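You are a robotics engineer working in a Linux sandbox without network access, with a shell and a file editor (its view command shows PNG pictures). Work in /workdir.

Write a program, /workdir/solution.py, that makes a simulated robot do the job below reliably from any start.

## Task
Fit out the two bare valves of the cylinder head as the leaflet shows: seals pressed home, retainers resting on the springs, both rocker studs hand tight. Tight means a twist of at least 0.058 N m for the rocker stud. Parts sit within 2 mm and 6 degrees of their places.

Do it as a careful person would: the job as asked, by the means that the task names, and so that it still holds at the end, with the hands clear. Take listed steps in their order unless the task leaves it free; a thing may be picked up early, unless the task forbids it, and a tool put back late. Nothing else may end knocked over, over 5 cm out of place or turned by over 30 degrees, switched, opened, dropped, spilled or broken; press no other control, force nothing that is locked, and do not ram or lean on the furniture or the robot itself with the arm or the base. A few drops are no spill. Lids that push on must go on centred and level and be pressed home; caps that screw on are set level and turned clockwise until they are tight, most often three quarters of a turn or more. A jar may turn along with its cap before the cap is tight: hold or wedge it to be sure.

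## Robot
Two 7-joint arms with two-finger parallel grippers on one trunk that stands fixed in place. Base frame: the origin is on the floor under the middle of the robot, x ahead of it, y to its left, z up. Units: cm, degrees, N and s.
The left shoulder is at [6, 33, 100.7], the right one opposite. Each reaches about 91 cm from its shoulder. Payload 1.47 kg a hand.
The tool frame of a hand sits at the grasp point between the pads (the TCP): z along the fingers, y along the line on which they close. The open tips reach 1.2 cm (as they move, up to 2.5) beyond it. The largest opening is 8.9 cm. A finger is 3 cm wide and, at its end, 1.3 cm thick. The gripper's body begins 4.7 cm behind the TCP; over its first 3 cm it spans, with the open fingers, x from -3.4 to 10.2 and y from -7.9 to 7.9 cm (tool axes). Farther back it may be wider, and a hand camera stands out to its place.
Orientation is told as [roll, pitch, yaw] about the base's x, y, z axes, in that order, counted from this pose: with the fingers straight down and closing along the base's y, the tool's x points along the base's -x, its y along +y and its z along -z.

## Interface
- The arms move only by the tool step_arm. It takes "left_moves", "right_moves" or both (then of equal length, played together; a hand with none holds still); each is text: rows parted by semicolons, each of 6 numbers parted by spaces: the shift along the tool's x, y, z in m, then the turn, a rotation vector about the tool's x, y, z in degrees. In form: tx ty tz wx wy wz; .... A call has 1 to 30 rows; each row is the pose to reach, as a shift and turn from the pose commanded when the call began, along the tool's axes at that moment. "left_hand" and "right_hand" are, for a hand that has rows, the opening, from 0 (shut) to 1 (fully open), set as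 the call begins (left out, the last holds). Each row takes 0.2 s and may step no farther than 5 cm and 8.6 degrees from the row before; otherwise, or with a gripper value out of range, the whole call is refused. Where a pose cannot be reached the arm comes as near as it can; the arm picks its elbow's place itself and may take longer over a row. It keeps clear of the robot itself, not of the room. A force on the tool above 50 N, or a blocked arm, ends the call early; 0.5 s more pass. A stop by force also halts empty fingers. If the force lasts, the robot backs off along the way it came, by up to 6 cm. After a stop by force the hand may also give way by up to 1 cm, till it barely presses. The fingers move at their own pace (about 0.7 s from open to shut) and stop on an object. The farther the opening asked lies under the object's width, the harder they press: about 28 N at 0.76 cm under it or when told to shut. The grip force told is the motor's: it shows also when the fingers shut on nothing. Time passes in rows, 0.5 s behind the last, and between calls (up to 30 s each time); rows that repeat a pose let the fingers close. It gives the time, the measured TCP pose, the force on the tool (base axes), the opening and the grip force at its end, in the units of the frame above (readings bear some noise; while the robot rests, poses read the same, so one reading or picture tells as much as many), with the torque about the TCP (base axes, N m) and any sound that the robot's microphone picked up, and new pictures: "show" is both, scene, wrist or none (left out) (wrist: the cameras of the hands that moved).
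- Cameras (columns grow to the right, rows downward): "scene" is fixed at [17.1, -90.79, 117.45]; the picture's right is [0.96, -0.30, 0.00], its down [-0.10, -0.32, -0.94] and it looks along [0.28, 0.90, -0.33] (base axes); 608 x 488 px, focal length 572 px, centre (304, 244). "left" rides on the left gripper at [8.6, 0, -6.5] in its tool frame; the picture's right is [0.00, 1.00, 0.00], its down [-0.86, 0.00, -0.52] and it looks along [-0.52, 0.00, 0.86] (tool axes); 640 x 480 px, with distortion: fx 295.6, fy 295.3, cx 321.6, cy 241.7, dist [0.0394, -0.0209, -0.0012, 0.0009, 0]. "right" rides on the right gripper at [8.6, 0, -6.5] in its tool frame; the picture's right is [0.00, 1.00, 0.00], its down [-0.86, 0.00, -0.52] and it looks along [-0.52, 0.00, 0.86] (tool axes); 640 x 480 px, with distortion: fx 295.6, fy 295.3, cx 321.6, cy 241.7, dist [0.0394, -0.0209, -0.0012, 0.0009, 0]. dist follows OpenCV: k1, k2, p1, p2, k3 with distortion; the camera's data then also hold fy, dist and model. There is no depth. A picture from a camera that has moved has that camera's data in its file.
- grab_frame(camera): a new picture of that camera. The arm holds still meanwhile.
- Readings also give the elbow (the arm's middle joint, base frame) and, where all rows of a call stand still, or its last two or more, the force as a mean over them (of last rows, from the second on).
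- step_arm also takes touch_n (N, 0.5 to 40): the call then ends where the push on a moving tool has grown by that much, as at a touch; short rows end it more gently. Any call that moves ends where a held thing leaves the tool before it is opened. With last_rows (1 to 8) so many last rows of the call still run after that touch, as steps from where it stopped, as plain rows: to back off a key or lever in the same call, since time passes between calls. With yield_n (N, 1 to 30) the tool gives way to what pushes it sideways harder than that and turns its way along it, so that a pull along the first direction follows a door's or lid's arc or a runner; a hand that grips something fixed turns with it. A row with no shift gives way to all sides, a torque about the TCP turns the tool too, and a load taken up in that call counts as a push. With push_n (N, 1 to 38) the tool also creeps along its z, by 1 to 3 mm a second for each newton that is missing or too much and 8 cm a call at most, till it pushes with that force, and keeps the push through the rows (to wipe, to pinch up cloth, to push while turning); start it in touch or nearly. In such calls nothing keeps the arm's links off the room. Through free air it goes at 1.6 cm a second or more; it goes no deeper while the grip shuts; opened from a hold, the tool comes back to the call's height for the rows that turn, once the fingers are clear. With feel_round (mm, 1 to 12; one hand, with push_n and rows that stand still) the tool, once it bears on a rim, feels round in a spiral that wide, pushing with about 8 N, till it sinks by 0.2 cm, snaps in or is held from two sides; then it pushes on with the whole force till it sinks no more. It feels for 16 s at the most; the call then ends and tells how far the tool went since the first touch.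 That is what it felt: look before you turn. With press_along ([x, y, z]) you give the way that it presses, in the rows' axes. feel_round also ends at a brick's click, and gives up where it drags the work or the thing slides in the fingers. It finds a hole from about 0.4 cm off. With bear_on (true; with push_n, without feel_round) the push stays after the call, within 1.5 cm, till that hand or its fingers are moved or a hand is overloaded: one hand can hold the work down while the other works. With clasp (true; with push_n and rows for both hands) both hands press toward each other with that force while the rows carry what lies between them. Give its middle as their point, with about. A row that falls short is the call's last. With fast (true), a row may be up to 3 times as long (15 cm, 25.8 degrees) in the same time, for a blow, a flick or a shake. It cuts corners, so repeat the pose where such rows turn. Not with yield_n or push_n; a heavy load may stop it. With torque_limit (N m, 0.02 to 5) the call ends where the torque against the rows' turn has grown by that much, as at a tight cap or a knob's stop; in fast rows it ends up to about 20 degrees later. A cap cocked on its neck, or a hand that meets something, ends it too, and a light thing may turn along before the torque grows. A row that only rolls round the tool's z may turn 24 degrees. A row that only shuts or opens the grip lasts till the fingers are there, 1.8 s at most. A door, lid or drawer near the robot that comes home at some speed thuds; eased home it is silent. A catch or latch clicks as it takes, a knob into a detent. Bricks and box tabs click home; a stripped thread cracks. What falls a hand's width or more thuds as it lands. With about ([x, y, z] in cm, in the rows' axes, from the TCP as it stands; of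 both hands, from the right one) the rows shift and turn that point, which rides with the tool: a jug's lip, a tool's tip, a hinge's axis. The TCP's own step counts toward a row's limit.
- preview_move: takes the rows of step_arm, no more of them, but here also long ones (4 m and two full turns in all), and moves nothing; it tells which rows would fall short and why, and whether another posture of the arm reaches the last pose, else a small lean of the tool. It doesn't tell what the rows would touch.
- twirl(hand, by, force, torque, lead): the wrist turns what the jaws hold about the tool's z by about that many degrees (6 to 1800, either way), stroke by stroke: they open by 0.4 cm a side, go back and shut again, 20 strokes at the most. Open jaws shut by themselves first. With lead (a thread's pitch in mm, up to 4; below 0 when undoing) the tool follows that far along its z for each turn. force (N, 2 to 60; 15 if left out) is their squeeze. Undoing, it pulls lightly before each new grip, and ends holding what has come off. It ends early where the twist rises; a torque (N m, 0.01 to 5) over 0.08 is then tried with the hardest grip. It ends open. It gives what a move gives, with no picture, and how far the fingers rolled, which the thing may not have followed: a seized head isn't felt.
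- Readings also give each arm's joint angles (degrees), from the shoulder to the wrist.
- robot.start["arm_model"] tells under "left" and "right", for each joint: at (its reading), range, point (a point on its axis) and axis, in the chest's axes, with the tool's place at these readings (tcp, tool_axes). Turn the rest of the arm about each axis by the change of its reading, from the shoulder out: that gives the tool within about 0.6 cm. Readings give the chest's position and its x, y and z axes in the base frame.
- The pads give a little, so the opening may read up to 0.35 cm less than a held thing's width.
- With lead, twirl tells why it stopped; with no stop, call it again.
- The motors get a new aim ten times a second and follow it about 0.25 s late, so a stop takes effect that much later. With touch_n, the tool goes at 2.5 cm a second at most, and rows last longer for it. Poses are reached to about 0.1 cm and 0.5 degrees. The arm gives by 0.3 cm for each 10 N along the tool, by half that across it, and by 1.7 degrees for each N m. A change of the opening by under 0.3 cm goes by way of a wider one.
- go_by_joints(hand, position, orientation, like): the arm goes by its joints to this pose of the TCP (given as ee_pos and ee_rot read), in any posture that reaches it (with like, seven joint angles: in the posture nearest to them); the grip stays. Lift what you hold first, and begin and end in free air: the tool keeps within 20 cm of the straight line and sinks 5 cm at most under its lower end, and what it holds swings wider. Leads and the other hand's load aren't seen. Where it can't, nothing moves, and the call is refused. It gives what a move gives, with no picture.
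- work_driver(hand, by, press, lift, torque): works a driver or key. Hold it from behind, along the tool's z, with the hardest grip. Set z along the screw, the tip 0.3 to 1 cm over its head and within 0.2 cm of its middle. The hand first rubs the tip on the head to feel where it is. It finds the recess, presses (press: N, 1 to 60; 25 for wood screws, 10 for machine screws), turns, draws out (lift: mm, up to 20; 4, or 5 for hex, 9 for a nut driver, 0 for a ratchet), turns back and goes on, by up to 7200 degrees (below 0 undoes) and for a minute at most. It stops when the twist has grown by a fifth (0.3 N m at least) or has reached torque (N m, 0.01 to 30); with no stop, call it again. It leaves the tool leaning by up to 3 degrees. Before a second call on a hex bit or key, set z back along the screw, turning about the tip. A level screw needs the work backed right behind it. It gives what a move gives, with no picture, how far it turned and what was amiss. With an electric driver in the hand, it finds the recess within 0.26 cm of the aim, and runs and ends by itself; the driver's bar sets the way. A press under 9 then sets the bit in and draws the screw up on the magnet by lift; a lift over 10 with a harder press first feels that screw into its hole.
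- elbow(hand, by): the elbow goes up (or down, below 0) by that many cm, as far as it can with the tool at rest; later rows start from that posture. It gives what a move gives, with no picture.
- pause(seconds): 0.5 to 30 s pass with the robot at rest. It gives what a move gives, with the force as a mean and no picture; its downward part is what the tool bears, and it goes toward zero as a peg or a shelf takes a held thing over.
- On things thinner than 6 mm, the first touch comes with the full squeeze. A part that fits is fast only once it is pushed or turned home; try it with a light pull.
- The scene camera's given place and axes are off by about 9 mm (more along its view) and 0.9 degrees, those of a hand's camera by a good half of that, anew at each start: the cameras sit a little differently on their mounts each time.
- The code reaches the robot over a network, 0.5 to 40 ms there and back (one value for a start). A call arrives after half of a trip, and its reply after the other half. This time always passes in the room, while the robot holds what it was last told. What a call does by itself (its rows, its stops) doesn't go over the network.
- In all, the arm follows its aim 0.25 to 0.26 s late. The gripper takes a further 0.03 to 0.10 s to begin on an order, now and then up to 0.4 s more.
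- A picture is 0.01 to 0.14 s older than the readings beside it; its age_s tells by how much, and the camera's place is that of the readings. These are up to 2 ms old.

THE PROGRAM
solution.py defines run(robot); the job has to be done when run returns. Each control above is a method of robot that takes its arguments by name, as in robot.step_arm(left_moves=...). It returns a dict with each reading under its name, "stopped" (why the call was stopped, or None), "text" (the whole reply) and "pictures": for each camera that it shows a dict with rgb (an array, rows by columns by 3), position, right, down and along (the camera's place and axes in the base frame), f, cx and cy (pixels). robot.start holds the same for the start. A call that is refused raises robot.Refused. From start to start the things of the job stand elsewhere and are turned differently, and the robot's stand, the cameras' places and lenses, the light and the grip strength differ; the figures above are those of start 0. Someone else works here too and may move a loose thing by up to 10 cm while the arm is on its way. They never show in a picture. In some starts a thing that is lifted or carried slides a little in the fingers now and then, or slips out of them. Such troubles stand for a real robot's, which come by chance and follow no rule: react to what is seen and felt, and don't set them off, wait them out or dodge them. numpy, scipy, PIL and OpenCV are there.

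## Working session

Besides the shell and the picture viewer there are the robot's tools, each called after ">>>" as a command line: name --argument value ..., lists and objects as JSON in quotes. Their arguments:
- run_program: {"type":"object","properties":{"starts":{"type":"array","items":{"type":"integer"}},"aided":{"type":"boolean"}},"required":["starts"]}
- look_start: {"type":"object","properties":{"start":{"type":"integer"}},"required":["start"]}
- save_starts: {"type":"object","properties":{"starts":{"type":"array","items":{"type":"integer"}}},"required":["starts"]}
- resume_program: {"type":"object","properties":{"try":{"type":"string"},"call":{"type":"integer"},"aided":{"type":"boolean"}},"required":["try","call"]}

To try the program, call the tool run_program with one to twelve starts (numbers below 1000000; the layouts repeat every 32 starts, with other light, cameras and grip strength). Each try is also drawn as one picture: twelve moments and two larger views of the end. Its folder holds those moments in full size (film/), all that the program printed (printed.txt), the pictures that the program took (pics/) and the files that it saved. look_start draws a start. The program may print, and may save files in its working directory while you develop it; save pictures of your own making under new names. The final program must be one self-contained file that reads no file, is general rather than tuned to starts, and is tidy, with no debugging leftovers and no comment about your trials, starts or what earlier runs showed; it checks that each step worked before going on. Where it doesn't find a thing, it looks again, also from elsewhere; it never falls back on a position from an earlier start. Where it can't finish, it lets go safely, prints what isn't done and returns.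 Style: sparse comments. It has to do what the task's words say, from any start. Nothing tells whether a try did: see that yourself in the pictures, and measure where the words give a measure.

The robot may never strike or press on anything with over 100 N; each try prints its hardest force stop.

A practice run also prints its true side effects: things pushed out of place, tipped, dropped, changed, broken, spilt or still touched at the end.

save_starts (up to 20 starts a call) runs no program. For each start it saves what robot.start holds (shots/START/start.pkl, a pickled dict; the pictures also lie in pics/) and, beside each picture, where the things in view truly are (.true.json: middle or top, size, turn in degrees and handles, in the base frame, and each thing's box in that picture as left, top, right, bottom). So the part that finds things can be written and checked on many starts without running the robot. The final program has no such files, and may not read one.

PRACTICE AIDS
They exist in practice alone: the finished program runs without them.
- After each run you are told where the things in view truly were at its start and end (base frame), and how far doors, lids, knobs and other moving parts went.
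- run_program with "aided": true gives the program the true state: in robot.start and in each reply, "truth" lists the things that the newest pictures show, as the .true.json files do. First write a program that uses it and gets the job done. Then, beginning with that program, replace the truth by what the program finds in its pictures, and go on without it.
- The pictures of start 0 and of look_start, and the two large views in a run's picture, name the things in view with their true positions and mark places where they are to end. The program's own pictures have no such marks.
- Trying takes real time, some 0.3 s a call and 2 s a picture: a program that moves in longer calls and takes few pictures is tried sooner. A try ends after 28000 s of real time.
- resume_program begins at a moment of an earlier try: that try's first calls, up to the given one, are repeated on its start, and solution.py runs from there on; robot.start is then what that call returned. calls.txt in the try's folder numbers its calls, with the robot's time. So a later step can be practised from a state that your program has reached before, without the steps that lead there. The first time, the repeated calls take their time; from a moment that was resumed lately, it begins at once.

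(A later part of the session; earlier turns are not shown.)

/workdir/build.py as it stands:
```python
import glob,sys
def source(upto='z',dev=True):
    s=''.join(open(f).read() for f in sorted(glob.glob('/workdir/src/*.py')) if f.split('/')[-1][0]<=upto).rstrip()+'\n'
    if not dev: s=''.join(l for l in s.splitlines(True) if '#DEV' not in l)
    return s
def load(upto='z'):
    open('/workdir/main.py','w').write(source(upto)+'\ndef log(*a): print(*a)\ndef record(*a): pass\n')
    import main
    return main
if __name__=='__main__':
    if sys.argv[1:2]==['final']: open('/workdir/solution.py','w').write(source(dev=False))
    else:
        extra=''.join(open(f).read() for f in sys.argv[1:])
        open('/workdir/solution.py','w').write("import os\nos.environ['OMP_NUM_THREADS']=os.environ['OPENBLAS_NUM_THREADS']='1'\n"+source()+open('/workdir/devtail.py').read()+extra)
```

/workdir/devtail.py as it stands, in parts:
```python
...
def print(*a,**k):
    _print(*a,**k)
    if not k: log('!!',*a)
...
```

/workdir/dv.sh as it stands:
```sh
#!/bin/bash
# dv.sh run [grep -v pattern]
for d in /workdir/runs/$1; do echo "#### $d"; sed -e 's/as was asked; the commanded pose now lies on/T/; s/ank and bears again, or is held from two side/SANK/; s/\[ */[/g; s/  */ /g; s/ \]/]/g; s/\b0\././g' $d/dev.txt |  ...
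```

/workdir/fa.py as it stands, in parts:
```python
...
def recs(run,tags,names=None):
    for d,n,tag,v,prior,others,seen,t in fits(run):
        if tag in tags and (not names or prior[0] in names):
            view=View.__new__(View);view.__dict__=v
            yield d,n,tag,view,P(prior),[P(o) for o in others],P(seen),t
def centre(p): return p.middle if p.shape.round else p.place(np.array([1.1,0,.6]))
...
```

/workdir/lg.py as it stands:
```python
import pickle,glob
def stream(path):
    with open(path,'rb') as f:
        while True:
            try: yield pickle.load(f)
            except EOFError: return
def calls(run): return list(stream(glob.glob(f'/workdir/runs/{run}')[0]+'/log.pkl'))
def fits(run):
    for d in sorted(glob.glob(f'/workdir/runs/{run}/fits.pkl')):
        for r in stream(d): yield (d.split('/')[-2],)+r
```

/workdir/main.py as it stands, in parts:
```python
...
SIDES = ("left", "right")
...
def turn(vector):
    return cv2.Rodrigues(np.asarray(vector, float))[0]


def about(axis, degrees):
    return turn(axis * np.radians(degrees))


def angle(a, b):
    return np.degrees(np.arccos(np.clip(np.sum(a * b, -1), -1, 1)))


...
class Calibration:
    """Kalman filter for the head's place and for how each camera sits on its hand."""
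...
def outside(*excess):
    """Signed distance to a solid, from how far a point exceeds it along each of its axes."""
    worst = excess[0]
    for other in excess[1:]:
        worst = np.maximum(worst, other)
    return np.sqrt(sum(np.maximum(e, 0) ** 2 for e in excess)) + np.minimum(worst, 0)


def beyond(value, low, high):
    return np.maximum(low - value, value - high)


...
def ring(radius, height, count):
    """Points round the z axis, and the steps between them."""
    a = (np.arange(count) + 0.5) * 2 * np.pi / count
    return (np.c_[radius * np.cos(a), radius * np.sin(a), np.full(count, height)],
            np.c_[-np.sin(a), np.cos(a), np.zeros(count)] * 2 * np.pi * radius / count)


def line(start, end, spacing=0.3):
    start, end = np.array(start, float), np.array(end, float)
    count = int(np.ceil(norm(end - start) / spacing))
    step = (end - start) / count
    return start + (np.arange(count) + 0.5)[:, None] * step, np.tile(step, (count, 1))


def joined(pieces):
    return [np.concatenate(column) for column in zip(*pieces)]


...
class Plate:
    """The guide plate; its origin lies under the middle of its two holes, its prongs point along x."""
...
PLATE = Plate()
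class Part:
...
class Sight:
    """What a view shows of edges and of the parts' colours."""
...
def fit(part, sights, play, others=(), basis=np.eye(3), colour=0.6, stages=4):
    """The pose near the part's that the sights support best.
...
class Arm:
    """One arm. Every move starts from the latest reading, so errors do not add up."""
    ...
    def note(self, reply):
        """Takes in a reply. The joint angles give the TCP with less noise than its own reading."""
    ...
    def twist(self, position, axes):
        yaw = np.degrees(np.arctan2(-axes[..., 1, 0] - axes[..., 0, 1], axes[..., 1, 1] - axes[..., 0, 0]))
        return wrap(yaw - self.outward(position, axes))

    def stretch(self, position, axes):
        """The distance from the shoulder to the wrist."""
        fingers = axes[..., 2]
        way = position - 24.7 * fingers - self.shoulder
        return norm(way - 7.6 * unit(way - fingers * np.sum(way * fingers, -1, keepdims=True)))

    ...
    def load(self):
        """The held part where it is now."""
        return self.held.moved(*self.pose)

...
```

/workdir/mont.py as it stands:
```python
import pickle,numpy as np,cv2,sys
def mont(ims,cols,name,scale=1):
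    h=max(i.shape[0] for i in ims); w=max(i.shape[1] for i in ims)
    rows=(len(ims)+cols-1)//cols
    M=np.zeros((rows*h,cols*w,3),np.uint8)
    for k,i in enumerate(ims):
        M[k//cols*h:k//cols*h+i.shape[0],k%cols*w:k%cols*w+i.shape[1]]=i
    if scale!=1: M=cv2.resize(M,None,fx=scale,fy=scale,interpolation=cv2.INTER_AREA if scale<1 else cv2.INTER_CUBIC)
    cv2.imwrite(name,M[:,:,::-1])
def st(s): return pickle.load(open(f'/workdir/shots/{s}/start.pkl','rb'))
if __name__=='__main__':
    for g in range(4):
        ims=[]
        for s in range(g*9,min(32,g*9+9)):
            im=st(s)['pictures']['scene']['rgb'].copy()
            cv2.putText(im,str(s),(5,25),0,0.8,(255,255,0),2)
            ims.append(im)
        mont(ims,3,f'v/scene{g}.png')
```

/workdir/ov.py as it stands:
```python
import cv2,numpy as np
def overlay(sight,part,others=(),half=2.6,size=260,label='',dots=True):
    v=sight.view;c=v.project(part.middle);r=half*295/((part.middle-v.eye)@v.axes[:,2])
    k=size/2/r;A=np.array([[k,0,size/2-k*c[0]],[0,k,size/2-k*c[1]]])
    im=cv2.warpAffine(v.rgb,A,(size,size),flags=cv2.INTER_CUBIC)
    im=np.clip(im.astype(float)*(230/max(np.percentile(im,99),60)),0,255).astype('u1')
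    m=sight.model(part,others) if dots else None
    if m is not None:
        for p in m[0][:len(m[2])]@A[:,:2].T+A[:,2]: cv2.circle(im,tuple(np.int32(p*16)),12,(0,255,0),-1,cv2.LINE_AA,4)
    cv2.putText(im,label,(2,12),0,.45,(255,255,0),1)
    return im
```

View /workdir/v/a.png

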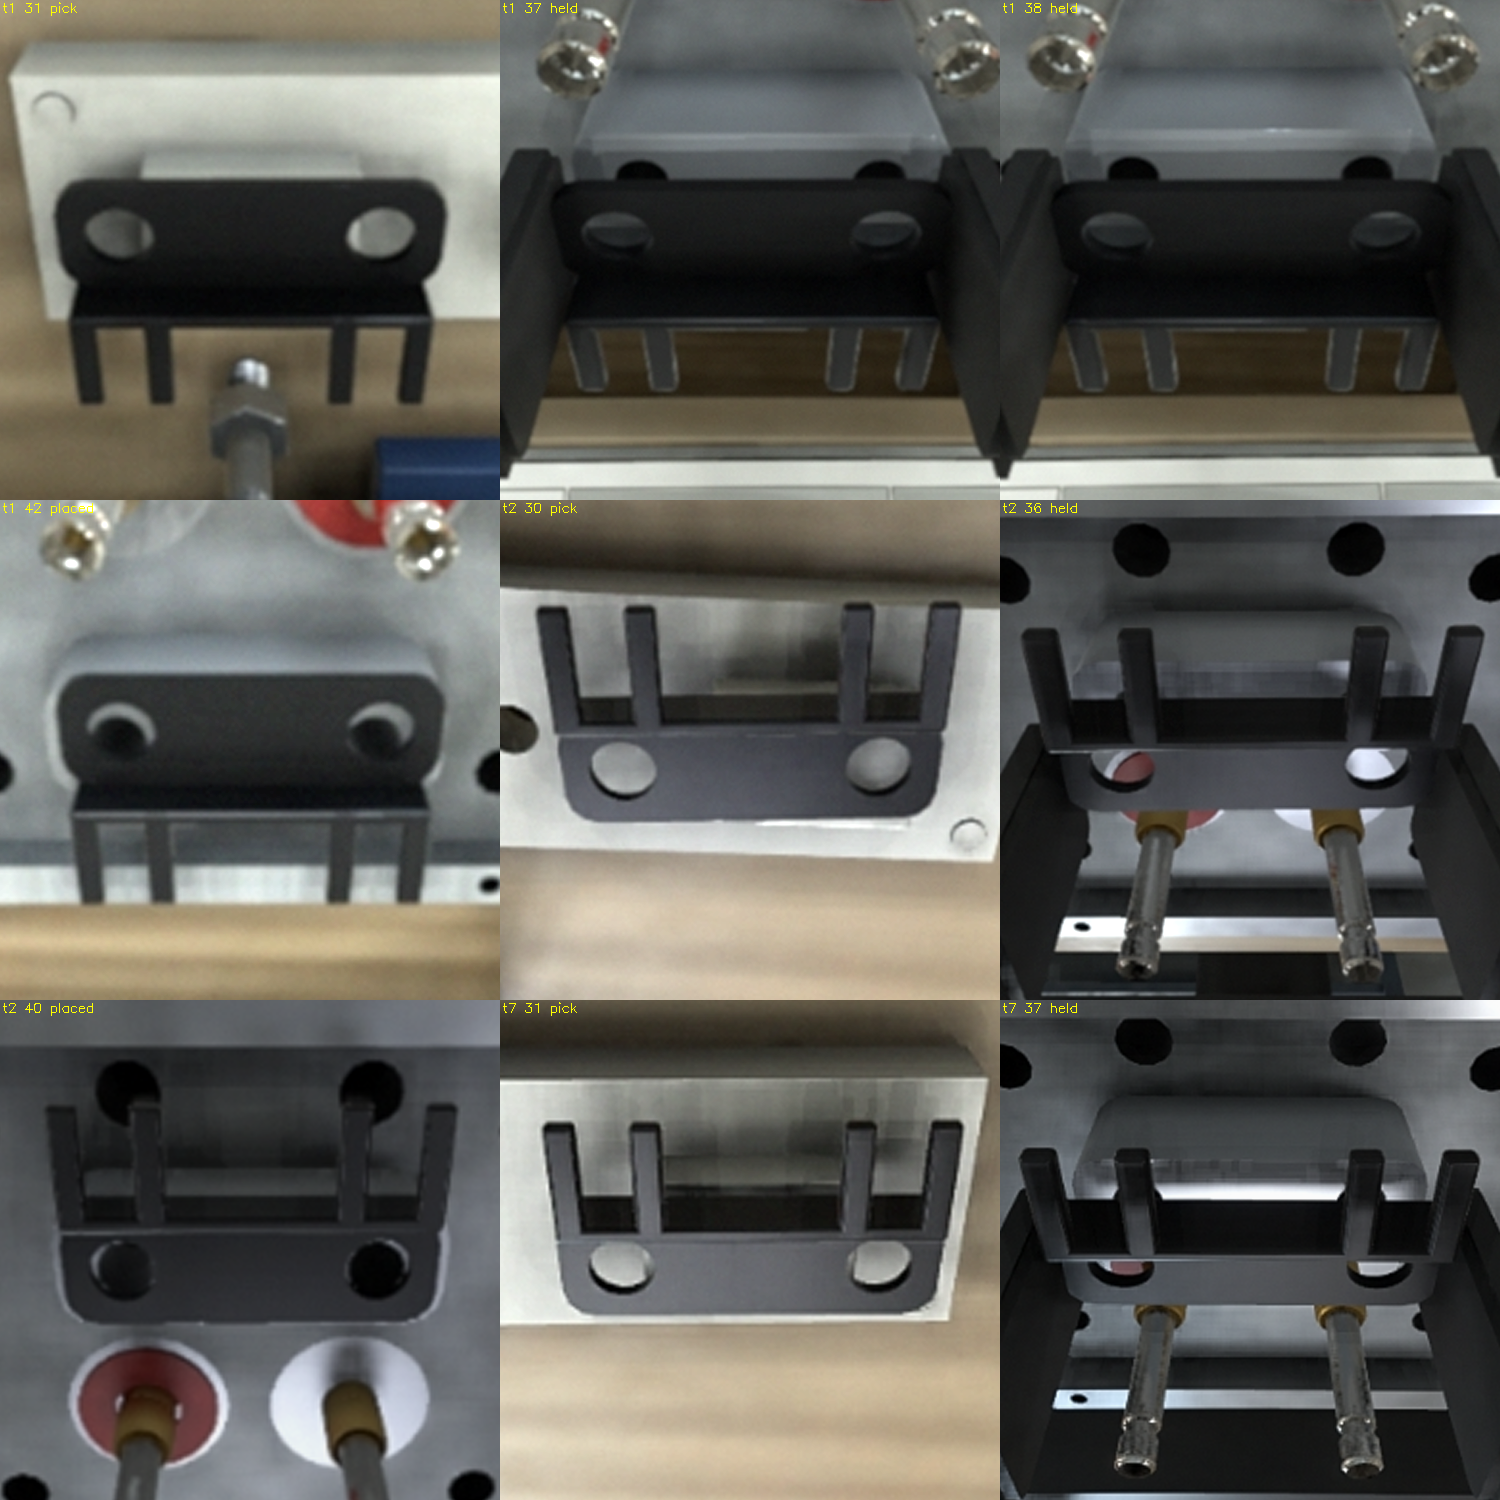

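```bash
cd /workdir && cat > pdim.py <<'EOF'
from fa import *
class Pl(Plate):
    def __init__(s,x):
        L,W,T,R,C,x0,x1,H,T2,tip,pw,pc=s.x=x
        s.PRONGS=[a*2.37+b*pc for a in(-1,1) for b in(-1,1)]
        Plate.__init__(s)
        O=2.37+pc+pw
        pieces=[line((-W,C-L,T),(-W,L-C,T)),line((x0,-O,H),(x0,O,H))]
        for side in(-1,1):
            hole,steps=ring(R,T,20)
            pieces+=[(hole+Y*2.37*side,steps),line((C-W,L*side,T),(W-C,L*side,T),.15)]
            corner,steps=ring(C,T,12);k=(corner[:,0]<0)&(corner[:,1]*side>0)
            pieces+=[(corner[k]+[C-W,(L-C)*side,0],steps[k])]
        for z in (H,H-T2):
            pieces+=[line((x1+.1,y+side,z),(tip,y+side,z)) for y in s.PRONGS for side in(-pw,pw)]
            pieces+=[line((tip,y-pw,z),(tip,y+pw,z),.15) for y in s.PRONGS]
        pieces+=[line((x1,a+pw,H),(x1,b-pw,H)) for a,b in zip(s.PRONGS,s.PRONGS[1:])]
        s.rims=joined(pieces)
    def distance(s,points,solid=False):
        L,W,T,R,C,x0,x1,H,T2,tip,pw,pc=s.x
        x,y,z=np.moveaxis(points,-1,0)
        base=outside(outside(np.abs(x)-W+C,np.abs(y)-L+C)-C,beyond(z,0,T))
        prongs=outside(beyond(x,x1,tip),np.abs(np.abs(np.abs(y)-2.37)-pc)-pw,beyond(z,H-T2,H))
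        riser=outside(beyond(x,x0,x1),np.abs(y)-2.37-pc-pw,beyond(z,0,H))
        return np.min([base if solid else np.maximum(base,R-np.hypot(x,np.abs(y)-2.37)),prongs,riser],0)
x=np.array([3.5,1.1,.3,.62,.6,1.1,1.4,1.2,.3,3.3,.2,.63]);R=[]
for d,n,tag,view,prior,others,seen,t in recs('01[45]*',['held','pick','placed'],['guide plate']):
    if t is None or t[1]>3: continue
    p=Part(PLATE,seen.position,seen.axes if tag=='held' else about(Z,np.degrees(np.arctan2(seen.axes[1,0],seen.axes[0,0]))))
    p.position[2]+=t[0][2]-centre(p)[2]
    R.append((Sight(view),p,others,tag,t,seen))
print(len(R))
def poses(x): return [fit(Part(Pl(x),p.position,p.axes),[s],(.1,.1,.03,1,1,1) if tag=='held' else (.1,.1,.01,.1,.1,1),oth,colour=0,stages=3) for s,p,oth,tag,t,_ in R]
def score(x,Ps):
    sh=Pl(x);return np.mean([fit(Part(sh,p.position,p.axes),[r[0]],[0]*6,r[2],colour=0,stages=0).score for p,r in zip(Ps,R)])
for it in range(4):
    Ps=poses(x)
    for k in range(len(x)):
        ds=np.array([-.08,-.04,-.02,0,.02,.04,.08])*(1 if it<3 else .5);sc=[score(x+np.eye(len(x))[k]*d,Ps) for d in ds];x[k]+=ds[np.argmax(sc)]
    print(x.round(2),round(max(sc),3),flush=True)
for p,r in zip(Ps,R): print(r[3],round(p.score,2),(centre(p)-r[4][0]).round(2),p.position.round(2))
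mont([overlay(r[0],p,r[2],half=4.6,size=500) for p,r in zip(Ps,R)][:6],3,'v/a.png',1)
EOF
export OMP_NUM_THREADS=1 OPENBLAS_NUM_THREADS=1; python3 pdim.py
```

```text
18
[3.46 1.1  0.3  0.6  0.58 1.1  1.4  1.2  0.26 3.3  0.22 0.67] 0.508
[3.46 1.1  0.3  0.6  0.58 1.1  1.38 1.2  0.24 3.28 0.22 0.67] 0.53
[3.46 1.1  0.3  0.6  0.58 1.1  1.34 1.18 0.22 3.28 0.22 0.67] 0.539
[3.46 1.09 0.3  0.61 0.57 1.1  1.33 1.18 0.22 3.28 0.22 0.67] 0.548
pick 0.68 [ 0.02 -0.01 -0.  ] [-17.28 -23.21  -8.4 ]
held 0.44 [-0.05  0.01 -0.01] [4.46 5.41 3.48]
held 0.49 [ 0.02  0.03 -0.02] [4.41 5.62 3.61]
placed 0.63 [-0.08 -0.03 -0.  ] [4.22 5.66 2.2 ]
pick 0.56 [-0.03  0.02 -0.  ] [-16.93 -21.94  -8.4 ]
held 0.44 [-0.11 -0.03  0.03] [4.48 5.6  3.56]
placed 0.51 [-0.03 -0.02 -0.  ] [4.67 5.57 2.2 ]
pick 0.6 [ 0.01  0.03 -0.  ] [-17.29 -23.18  -8.4 ]
held 0.56 [ 0.02 -0.03 -0.02] [4.81 5.57 3.69]
placed 0.5 [ 0.04 -0.01 -0.  ] [4.74 5.9  2.2 ]
pick 0.63 [ 0.01  0.02 -0.  ] [-17.29 -23.19  -8.4 ]
held 0.48 [ 0.   -0.02  0.01] [4.72 5.6  3.59]
placed 0.55 [-0.03 -0.   -0.  ] [4.57 5.61 2.2 ]
pick 0.58 [-0.03  0.01 -0.  ] [-16.93 -21.95  -8.4 ]
held 0.52 [ 0.04  0.01 -0.02] [4.54 5.51 3.18]
placed 0.53 [-0.04  0.05 -0.  ] [4.66 5.76 2.2 ]
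pick 0.6 [ 0.01 -0.01  0.  ] [-17.29 -23.22  -8.4 ]
held 0.55 [ 0.01 -0.06 -0.04] [4.7  5.46 3.29]
```

View /workdir/v/a.png

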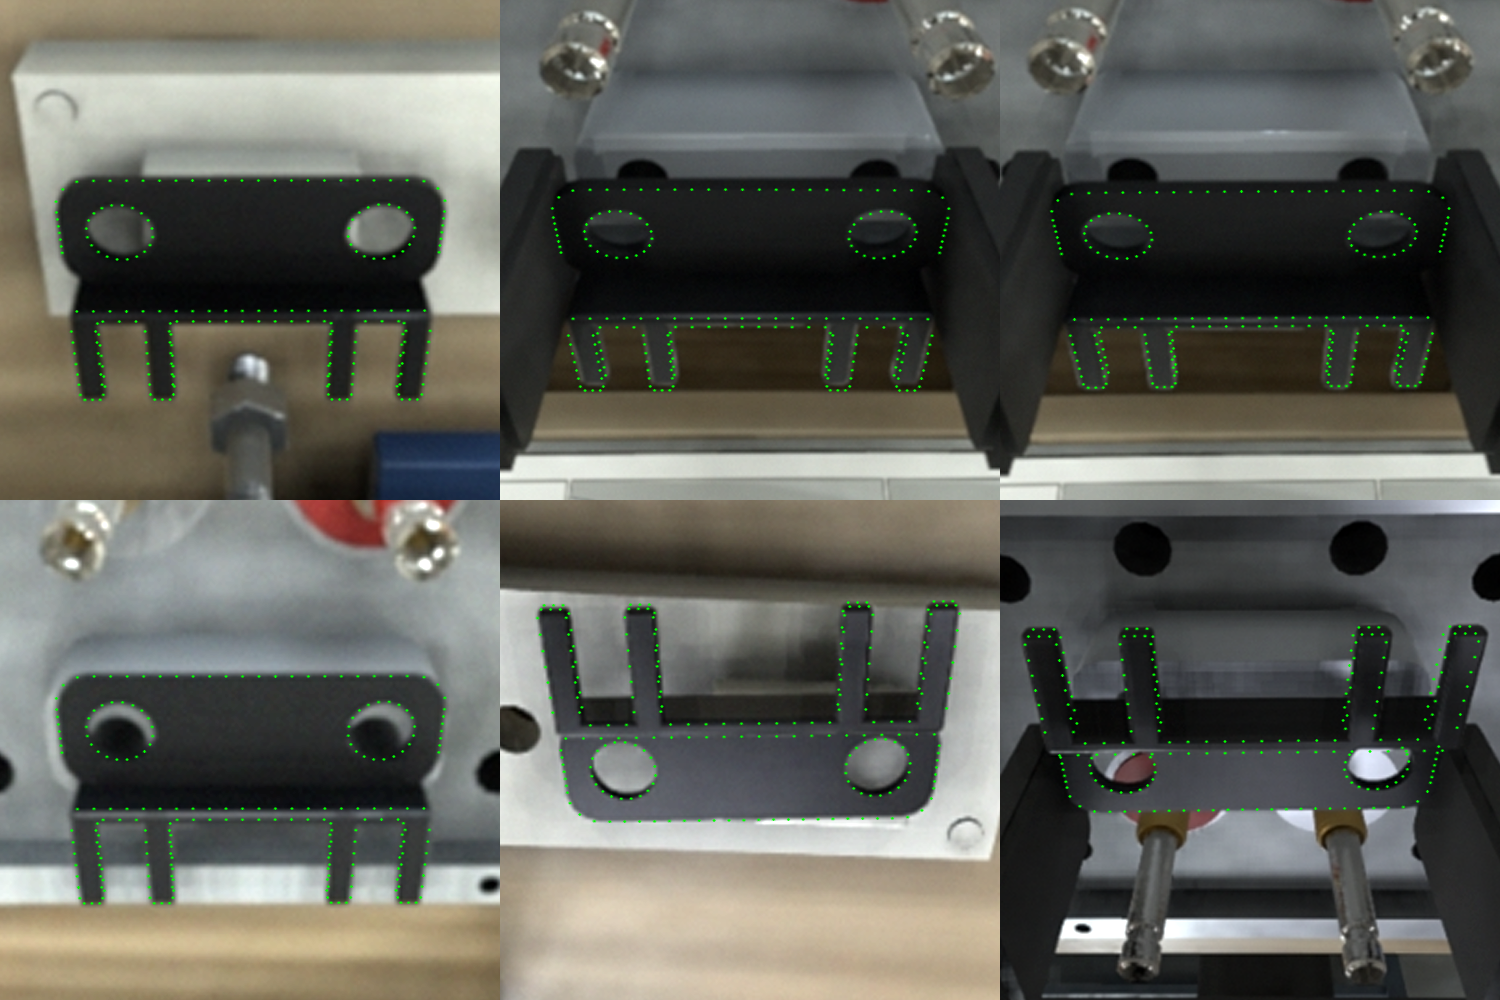

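```bash
cd /workdir && ./dv.sh '015_start10' | tail -32; ./dv.sh '015_start2' 'fall short' | grep -A40 'plan == stud' | head -50; python3 -c "
import lg,glob,collections
S=collections.Counter()
for d in glob.glob('runs/01[45]*'):
    for c in lg.calls(d.split('/')[1]):
        if 'feel_round' in c[2]:
            t=c[3]['text'].splitlines(); print(d[-8:],c[0],[l for l in t if l.startswith(('stopped','heard','feel','felt')) or 'touch' in l][:3])
" | cut -c1-330 | head -30
```

```text
373 715 placed spring h5 s0.91 d [-.12 .06 .02] at [-.15 7.97 .34] l1.4 ERR [-.02 .02 -.02] l0
373 715 plan == spring [-26.1 -2.1 -8.7] right b-6 e3.4/.1 c1.2(.1,.0,1.1) t5 gap1.3 way2 
375 720 pick spring h0 s0.05 d [-.89 .95 .01] at [-26.98 -1.15 -11.22] l0.2 ERR [-2.08 -4.64 .02] l0
375 720 !! the spring is not where it was
388 755 survey [3, 2, 11, 14, 4, 2, 1, 1, 10, 10, 2, 2] [70.48 -13.99 84.2] ring1.00 iner0.50 iner0.46
388 755 plan == spring [-24.1 6.7 -8.7] right b6 e3.4/-.1 c0.8(.1,.0,.4) t5 gap1.3 way2 
391 771 pick spring h0 s1.07 d [-.05 -.01 .] at [-24.19 6.65 -11.22] l0.4 ERR [-.09 -.03 .02] l0
393 775 pick off [.02 -.1 -.06] False
394 776 grip 3.18/3.10 22.3 [-.8, .1, 1.8]
397 780 held spring h6 s0.92 d [.01 -. .02] at [.23 3.28 6.21] l0.5 ERR [-.05 -.02 -.05] l1
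398 781 low [. .07 5.5] [.7, .2, -1.0] T [.01 .08 5.59] l1
399 784 low [.11 . -.08] T [-.2, -.2, .3] T [.11 -.02 -.01] l0
401 786 placed spring h7 s0.92 d [.02 -.02 -.03] at [-.01 3.15 .14] l1.2 ERR [-.08 -.01 -.02] l0
401 786 plan == retainer [-17. -4.9 -8.4] right b6 e0.4/-.0 c1.2(.1,.1,1.0) t6 gap1.3 way2 
403 793 pick retainer h4 s0.54 d [.06 .06 -.] at [-16.91 -4.85 -8.83] l3.8 ERR [.06 .04 .02] l0
405 797 pick off [-.06 .05 -.11] False
406 798 grip 3.01/3.04 21.6 [-.3, -.4, .0]
409 803 held retainer h6 s0.68 d [-. .01 -.] at [-.06 7.84 6.32] l0.8 ERR [.03 .04 .08] l4
410 804 low [.05 -.01 .92] [-.5, -.4, .0] T [-.1 -.06 .82] l5
411 805 low [-.04 .06 .21] T [.4, .4, .7] T [-.1 .04 .12] l5
412 822 low [-.17 .09 .2] [.9, -.2, 6.0] T [-.1 .05 .12] l5
414 825 placed retainer h8 s0.64 d [-.02 .02 .03] at [-.01 7.98 4.95] l1.5 ERR [.08 -.03 .11] l0
414 825 plan == retainer [-17.4 -11.5 -9.] right b6 e0.4/-.0 c0.9(.1,.3,.4) t5 gap1.3 way2 
416 829 pick retainer h4 s0.62 d [.01 .03 -.01] at [-17.41 -11.41 -9.5] l4.5 ERR [-.03 -.04 .06] l4
418 833 pick off [-.02 .06 -.05] False
419 834 grip 3.09/3.04 21.9 [-.2, -.4, .2]
422 839 held retainer h6 s0.63 d [-.03 -.06 -.03] at [-.01 3.33 6.48] l0.3 ERR [-.01 -.07 -.06] l2
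423 840 low [. .04 1.07] [.2, .3, .8] T [. .08 1.07] l2
424 842 low [.03 .07 .16] T [1.1, -1.1, .1] T [. .08 .17] l2
425 849 low [-.25 -.26 .12] SANK [.4, .8, .5] T [-.19 -.11 .17] l5
427 851 placed retainer h11 s0.64 d [-.07 -.02 .06] at [-.06 3.2 4.83] l0.5 ERR [.03 -. .09] l0
428 855 end real 905 cpu 89
 69 179 plan == stud [-12.6 10.2 -8.3] left b0 e4.5/.0 c0.8(.0,.4,.4) t0 gap1.3 way2 
 71 184 pick stud h3 s0.69 d [-.03 -.01 -.] at [-12.58 10.16 -11.2] l0.3 ERR [-.08 -.03 .03] l0
 73 188 pick off [.06 .07 -.] False
 74 189 grip .97/.88 28.2 [-1.0, .5, .1]
 77 195 held stud h4 s0.71 d [-.01 . .] at [4.58 8.12 3.2] l0.1 ERR [-.02 .01 -.07] l0
 78 196 low [.01 .01 .86] [.3, .5, -.3] T [-. -.05 .92] l0
 79 197 low [-.03 .05 -.01] T [-.7, .1, .0] T [. .05 .02] l0
 81 199 placed stud h4 s0.43 d [.03 -. -.05] at [4.64 7.88 2.1] l1.5 ERR [.03 -.05 -.07] l0
 81 199 plan == stud [-9.8 -5.9 -8.3] left b18 e3.2/.8 c2.5(1.0,1.2,.3) t18 gap1.3 way5 
 83 227 pick stud h3 s0.92 d [-.01 -.03 -.] at [-9.82 -5.92 -11.19] l0.3 ERR [-.03 -.03 .04] l0
 85 231 pick off [.03 -.1 -.1] False
 86 232 grip .92/.88 28.4 [.5, -.1, .3]
 89 238 held stud h3 s0.70 d [.05 -.04 .01] at [4.67 3.3 3.44] l0.2 ERR [.08 . .07] l1
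 89 238 SLID .84 [. .02 .2] 7
 90 240 held stud h5 s0.79 d [. .03 .01] at [4.56 3.23 3.28] l0.1 ERR [-.03 .12 .21] l6
 90 240 SLID .84 [.02 . .13] 0
 91 241 low [-.06 -.02 .87] [.2, -.3, -.4] T [.02 -.11 .62] l7
 92 242 low [.13 -.04 .57] T [-.6, 1.0, -.3] T [.13 -.11 .32] l7
 93 252 low [-.1 .28 .28] SANK [.5, .2, 1.3] T [.05 -.06 .02] l0
 94 256 low [-.1 .19 .25] SANK [.4, -1.0, .6] T [.07 -.09 .02] l0
 96 257 held stud h5 s0.63 d [.1 -.09 .06] at [4.58 3.21 3.08] l0.6 ERR [-.09 .22 .31] l1
 96 257 SLID .81 [.25 -.44 .31] 3
 97 258 low [. -.06 .83] [.0, .4, .0] T [-.11 .09 .22] l2
 98 259 low [.07 -.11 .58] T [.1, .6, .1] T [. -.01 .02] l0
 99 267 low [.08 -.22 .58] SANK [-.1, .3, .7] T [.03 -.05 .02] l0
101 269 held stud h6 s0.73 d [.02 -.03 -.01] at [4.44 3.44 3.11] l1.6 ERR [.08 -.12 .53] l2
102 270 held stud h6 s0.79 d [.01 -.02 -.01] at [4.53 3.24 3.42] l0.5 ERR [.15 -.08 .55] l0
103 271 low [.04 .02 .98] [-.1, .4, -.7] T [-.11 .07 .32] l1
104 272 low [.09 -.1 .63] T [.0, .4, .0] T [. -.03 .02] l0
105 277 low [.07 -.13 .68] SANK [-.1, -.5, 1.6] T [-.01 -.04 .02] l0
106 278 !! the right stud does not go in
106 278 !! not done: right stud, left seal, right seal, left spring, right spring, left retainer, right retainer, tightening the left stud, tightening the right stud
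106 278 end real 323 cpu 65
4_start1 27 ['the left tool went since the first touch: [-0.15, 0.28, -0.8]', 'stopped in row 2 (left hand): it sank and bears again, or is held from two sides; the commanded pose is now the measured one']
4_start1 62 ['the left tool went since the first touch: [-0.06, 0.3, -1.7]', 'stopped in row 2 (left hand): it sank and bears again, or is held from two sides; the commanded pose is now the measured one']
4_start1 77 ['the left tool went since the first touch: [-0.02, 0.07, -0.04]', 'stopped in row 2 (left hand): it sank and bears again, or is held from two sides; the commanded pose is now the measured one']
4_start2 64 ['the left tool went since the first touch: [-0.05, 0.03, -1.66]', 'stopped in row 2 (left hand): it sank and bears again, or is held from two sides; the commanded pose is now the measured one']
5_start7 25 ['the left tool went since the first touch: [-0.28, -0.11, -1.29]', 'stopped in row 2 (left hand): it sank and bears again, or is held from two sides; the commanded pose is now the measured one']
5_start2 25 ['the left tool went since the first touch: [-0.05, 0.02, -0.02]']
5_start2 54 ['the left tool went since the first touch: [0.09, -0.04, -0.09]', 'stopped in row 2 (left hand): it sank and bears again, or is held from two sides; the commanded pose is now the measured one']
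5_start2 67 ['the left tool went since the first touch: [-0.05, 0.05, -0.07]', 'stopped in row 2 (left hand): it sank and bears again, or is held from two sides; the commanded pose is now the measured one']
5_start2 93 ['the left tool went since the first touch: [-0.17, 0.35, -0.39]', 'stopped in row 2 (left hand): it sank and bears again, or is held from two sides; the commanded pose is now the measured one']
5_start2 94 ['the left tool went since the first touch: [0.0, 0.02, -0.02]', 'stopped in row 2 (left hand): it sank and bears again, or is held from two sides; the commanded pose is now the measured one']
5_start2 99 ['the left tool went since the first touch: [-0.02, 0.0, -0.04]', 'stopped in row 2 (left hand): it sank and bears again, or is held from two sides; the commanded pose is now the measured one']
5_start2 105 ['the left tool went since the first touch: [0.0, -0.01, 0.0]', 'stopped in row 2 (left hand): it sank and bears again, or is held from two sides; the commanded pose is now the measured one']
4_start7 27 ['the left tool went since the first touch: [-0.03, 0.07, -0.06]', 'stopped in row 2 (left hand): it sank and bears again, or is held from two sides; the commanded pose is now the measured one']
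4_start7 54 ['the left tool went since the first touch: [-0.29, -0.02, -1.65]', 'stopped in row 2 (left hand): it sank and bears again, or is held from two sides; the commanded pose is now the measured one']
4_start7 69 ['the left tool went since the first touch: [-0.11, 0.0, -1.64]', 'stopped in row 2 (left hand): it sank and bears again, or is held from two sides; the commanded pose is now the measured one']
_start10 30 ['the right tool went since the first touch: [0.08, 0.07, -1.04]', 'stopped in row 2 (right hand): it sank and bears again, or is held from two sides; the commanded pose is now the measured one']
_start10 84 ['the right tool went since the first touch: [-0.03, -0.01, -0.02]', 'stopped in row 2 (right hand): it sank and bears again, or is held from two sides; the commanded pose is now the measured one']
_start10 98 ['the right tool went since the first touch: [-0.02, -0.01, -0.02]', 'stopped in row 2 (right hand): it sank and bears again, or is held from two sides; the commanded pose is now the measured one']
_start10 345 ['the right tool went since the first touch: [0.01, -0.05, -0.09]', 'heard: snap', 'stopped in row 2 (right hand): it sank and bears again, or is held from two sides; the commanded pose is now the measured one']
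_start10 358 ['the right tool went since the first touch: [-0.1, 0.07, -3.24]', 'heard: snap', 'stopped in row 2 (right hand): it sank and bears again, or is held from two sides; the commanded pose is now the measured one']
_start10 371 ['the right tool went since the first touch: [0.11, 0.05, -0.29]']
_start10 412 ['the right tool went since the first touch: [-0.15, 0.03, 0.0]']
_start10 425 ['the right tool went since the first touch: [-0.32, -0.35, 0.0]', 'stopped in row 2 (right hand): it sank and bears again, or is held from two sides; the commanded pose is now the measured one']
```

```bash
cd /workdir && cat > p1.py <<'EOF'
from fa import *
ims=[]
for d,n,tag,view,prior,others,seen,t in recs(sys.argv[1],sys.argv[2].split(','),sys.argv[3].split(',')):
    s=Sight(view)
    p=Part(prior.shape,prior.position+t[0]-centre(prior),prior.axes) if t else seen
    ims.append(overlay(s,p,others,half=float(sys.argv[4]),size=375,label='%s %d %s'%(d[-2:],n,tag)))
print(len(ims))
mont(ims[:12],4,'v/a.png',1)
EOF
python3 p1.py '015*' held,placed stud 3
```

```text
12
```

View /workdir/v/a.png

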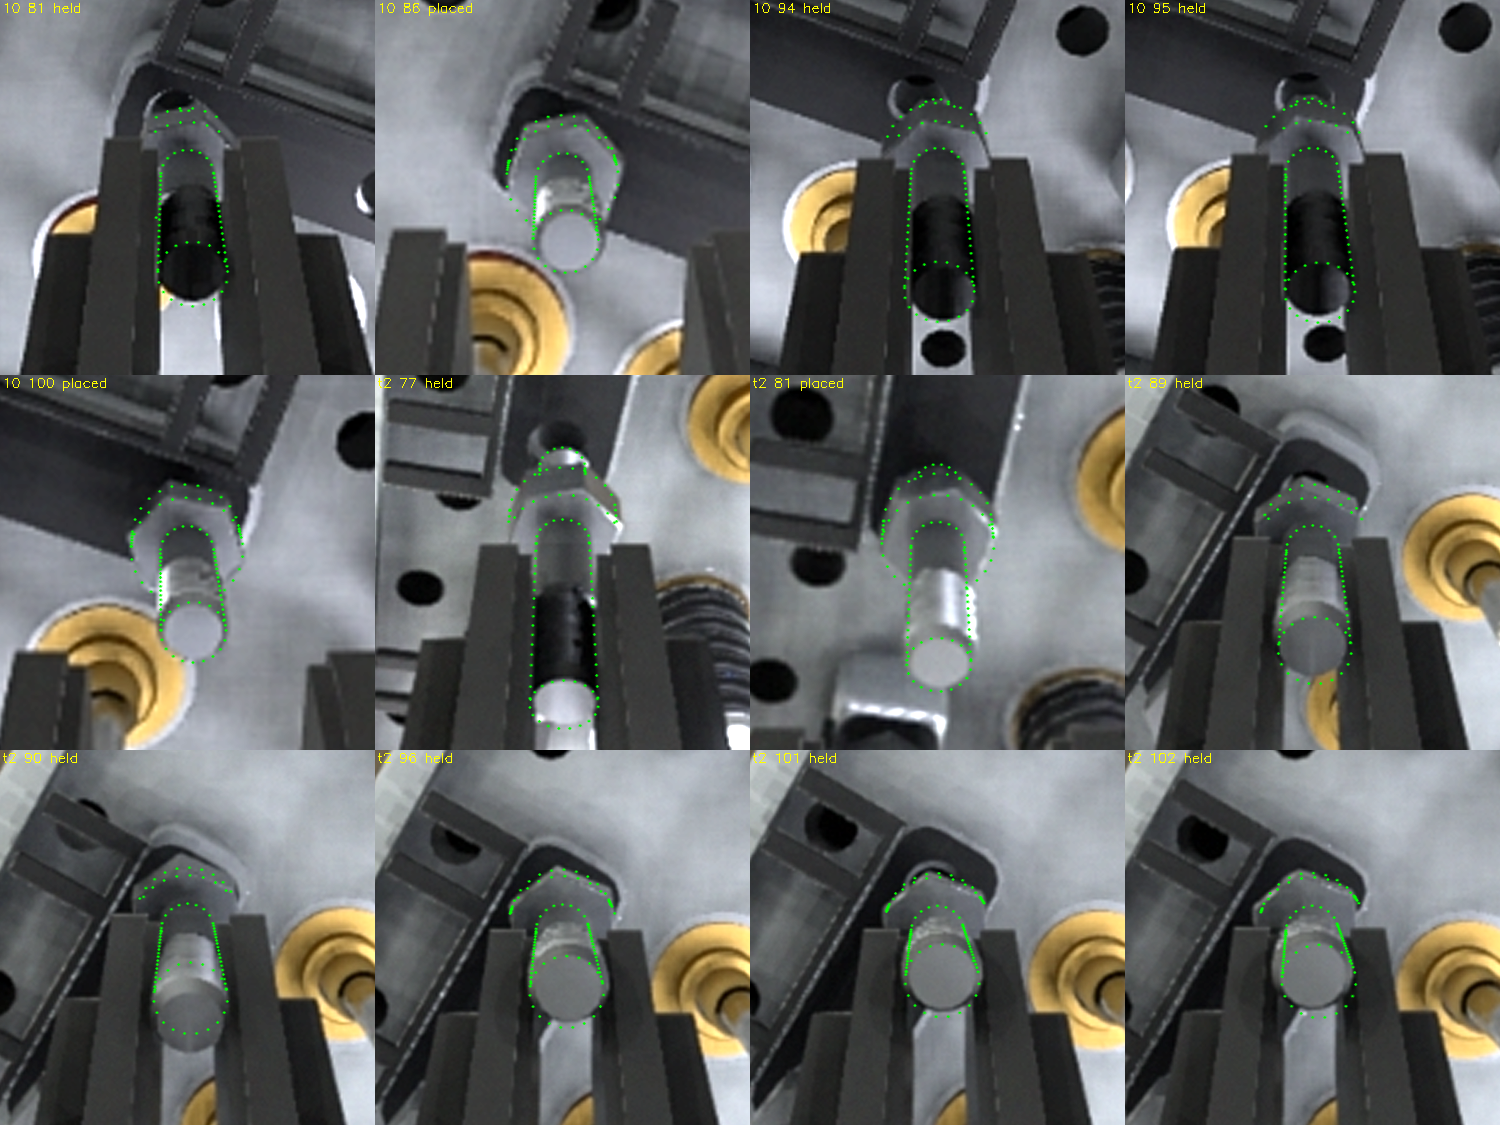

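```bash
cd /workdir && cat > j7.py <<'EOF'
import build;build.load()
from main import *
from lg import *
import pickle,sys
np.set_printoptions(linewidth=170,suppress=True)
class R: pass
run=sys.argv[1];st=next(stream(f'runs/{run}/states.pkl'))
r=R();r.start=pickle.load(open('shots/%d/start.pkl'%(int(run.split('start')[1])%32),'rb'));r.start['arm_model']=st[7]
print(np.round(st[7]['right']['range']).tolist())
cal=Calibration(np.zeros(4),[]);cal.__dict__.update(st[1])
A={s:Arm(r,s,cal) for s in SIDES}
for n,name,kw,o in calls(run):
    if not int(sys.argv[2])<=n<=int(sys.argv[3]) and name!='step_arm': continue
    side='left' if 'left_moves' in kw else 'right';a=A[side]
    if name=='preview_move':
        rows=np.array([[float(v) for v in x.split()] for x in kw[side+'_moves'].split(';')])
        print(n,'preview',o['text'][:420])
        for w in rows:
            p=a.position+a.axes@w[:3]*100;ax=a.axes@turn(np.radians(w[3:]))
            print('     ',p.round(1),'tw',a.twist(p,ax).round(),'tilt',angle(ax[:,2],-Z).round(),'str',a.stretch(p,ax).round())
    elif name=='step_arm':
        a.note(o)
        if int(sys.argv[2])<=n<=int(sys.argv[3]): print(n,side,a.position.round(1),'tw',a.twist(*a.pose).round(),'tilt',angle(a.axes[:,2],-Z).round(),'str',a.stretch(*a.pose).round(),np.round(o[side+'_joint angles']),o['stopped'] or '')
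EOF
python3 j7.py 015_start10 1 16; python3 j7.py 015_start7 24 28
```

```text
[[-175.0, 175.0], [-116.0, 118.0], [-175.0, 175.0], [-3.0, 181.0], [-175.0, 175.0], [-95.0, 178.0], [-175.0, 175.0]]
1 left [-40.4  63.7  26.4] tw -119.0 tilt 0.0 str 41.0 [   3.  -40.  -24.  124.  -15.   93. -101.] 
2 right [-20.8  -0.9   6.5] tw 73.0 tilt 12.0 str 40.0 [ 53.   3. -35. 126.  17.  50. -83.] 
3 right [-20.5 -22.    6.6] tw 100.0 tilt 12.0 str 40.0 [  37.   -0.  -46.  127.   14.   55. -107.] 
4 right [ -8.2 -11.1  10.9] tw 53.0 tilt 35.0 str 42.0 [ 44.  10. -44. 119.  53.  42. -86.] 
5 right [-7.9 -2.7 10.2] tw -80.0 tilt 35.0 str 49.0 [ 88.  47. -77. 106.  17.  48.  62.] 
6 right [-23.2  -4.7   6.6] tw -115.0 tilt 12.0 str 41.0 [107.  39. -93. 124.  30.  65.  88.] 
7 right [-23.1 -26.4   6.2] tw -87.0 tilt 12.0 str 37.0 [  93.   30. -102.  134.   22.   53.   66.] 
8 right [-40.1 -35.7  26.3] tw -88.0 tilt 1.0 str 41.0 [  99.   43. -151.  124.   20.   94.   64.] 
9 left [-20.1   0.7   7.8] tw -47.0 tilt 12.0 str 55.0 [ 33.  30.  14.  87.   2.  55. -47.] 
10 left [-20.1  21.5   7.1] tw -65.0 tilt 12.0 str 44.0 [ 15.   8.  12. 119.  12.  49. -71.] 
11 left [-8.5 11.4 12. ] tw -23.0 tilt 35.0 str 48.0 [ 21.  19.  11. 107.  21.  23. -37.] 
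12 left [-8.1  3.4 11.5] tw 88.0 tilt 32.0 str 65.0 [ 52.  70. -25.  16.  -8.  94.  82.] 
13 left [-22.8   5.4   7.8] tw 138.0 tilt 12.0 str 58.0 [ 91.  59. -77.  75.  46.  91. 111.] 
14 left [-23.1  26.5   7.6] tw 122.0 tilt 12.0 str 44.0 [106.  51. -93. 115.  41.  76.  87.] 
15 left [-40.3  64.1  26.5] tw 120.0 tilt 0.0 str 41.0 [  94.   44. -149.  123.   21.   96.   95.] 
16 preview right hand would fall short: row 4, 5, 6, 7, 8 (row 4: joint 7 at its end (1 is at the shoulder); short by 7.1 cm and 126.0 degrees; another posture of the arm reaches the last pose)
      [-34.3 -20.3  19.6] tw -73.0 tilt 1.0 str 36.0
      [-28.6  -5.   12.9] tw -51.0 tilt 3.0 str 36.0
      [-22.8  10.4   6.2] tw -20.0 tilt 4.0 str 44.0
      [-17.   25.8  -0.6] tw 17.0 tilt 6.0 str 56.0
      [-17.   25.8  -6.6] tw 17.0 tilt 6.0 str 55.0
      [-17.   25.8  -0.6] tw 17.0 tilt 6.0 str 56.0
      [-17.   25.8  10. ] tw 17.0 tilt 6.0 str 58.0
      [-0.2  7.9 10. ] tw 8.0 tilt 6.0 str 62.0
      [-0.2  7.9  8. ] tw 8.0 tilt 6.0 str 62.0
      [-0.2  7.9  2. ] tw 8.0 tilt 6.0 str 60.0
[[-175.0, 175.0], [-116.0, 118.0], [-175.0, 175.0], [-3.0, 181.0], [-175.0, 175.0], [-95.0, 178.0], [-175.0, 175.0]]
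24 left [0.2 8.2 3.7] tw 51.0 tilt 1.0 str 47.0 [  6.  18.  16. 109.  -5.  54.  54.] stopped in row 4 (left hand): the force on the tool changed by as much as was asked; the commanded pose now lies on the row's line, as far along as the tool got
25 left [0.1 8.  2.4] tw 51.0 tilt 0.0 str 47.0 [  7.  19.  16. 111.  -6.  51.  56.] stopped in row 2 (left hand): it sank and bears again, or is held from two sides; the commanded pose is now the measured one
26 left [0.1 8.  2.4] tw 51.0 tilt 0.0 str 47.0 [  7.  19.  16. 111.  -6.  51.  56.] 
27 left [-0.1  8.  11. ] tw 51.0 tilt 0.0 str 49.0 [  6.  12.  16. 104.  -4.  64.  54.] 
28 preview left hand would fall short: row 5, 6, 7, 8, 9, 10 (row 5: joint 7 at its end (1 is at the shoulder); short by 0.5 cm and 24.0 degrees; another posture of the arm reaches the last pose)
      [-3.5  1.8 10.2] tw 17.0 tilt 0.0 str 49.0
      [-7.  -4.5  9.4] tw -17.0 tilt 0.0 str 49.0
      [-10.4 -10.7   8.6] tw -52.0 tilt 1.0 str 50.0
      [-13.8 -16.9   7.9] tw -87.0 tilt 1.0 str 52.0
      [-17.3 -23.1   7.1] tw -123.0 tilt 1.0 str 54.0
      [-17.3 -23.1  -0.9] tw -123.0 tilt 1.0 str 53.0
      [-17.3 -23.1  -6.9] tw -123.0 tilt 1.0 str 52.0
      [-17.3 -23.1  -0.9] tw -123.0 tilt 1.0 str 53.0
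      [-17.3 -23.2  11.8] tw -123.0 tilt 1.0 str 56.0
      [-11.8 -16.   11.8] tw -87.0 tilt 1.0 str 54.0
      [-6.3 -8.8 11.8] tw -51.0 tilt 0.0 str 53.0
      [-0.9 -1.6 11.8] tw -15.0 tilt 0.0 str 53.0
      [ 4.6  5.6 11.8] tw 22.0 tilt 0.0 str 54.0
      [4.6 5.6 9.8] tw 22.0 tilt 0.0 str 54.0
      [4.6 5.6 3.8] tw 22.0 tilt 0.0 str 52.0
```

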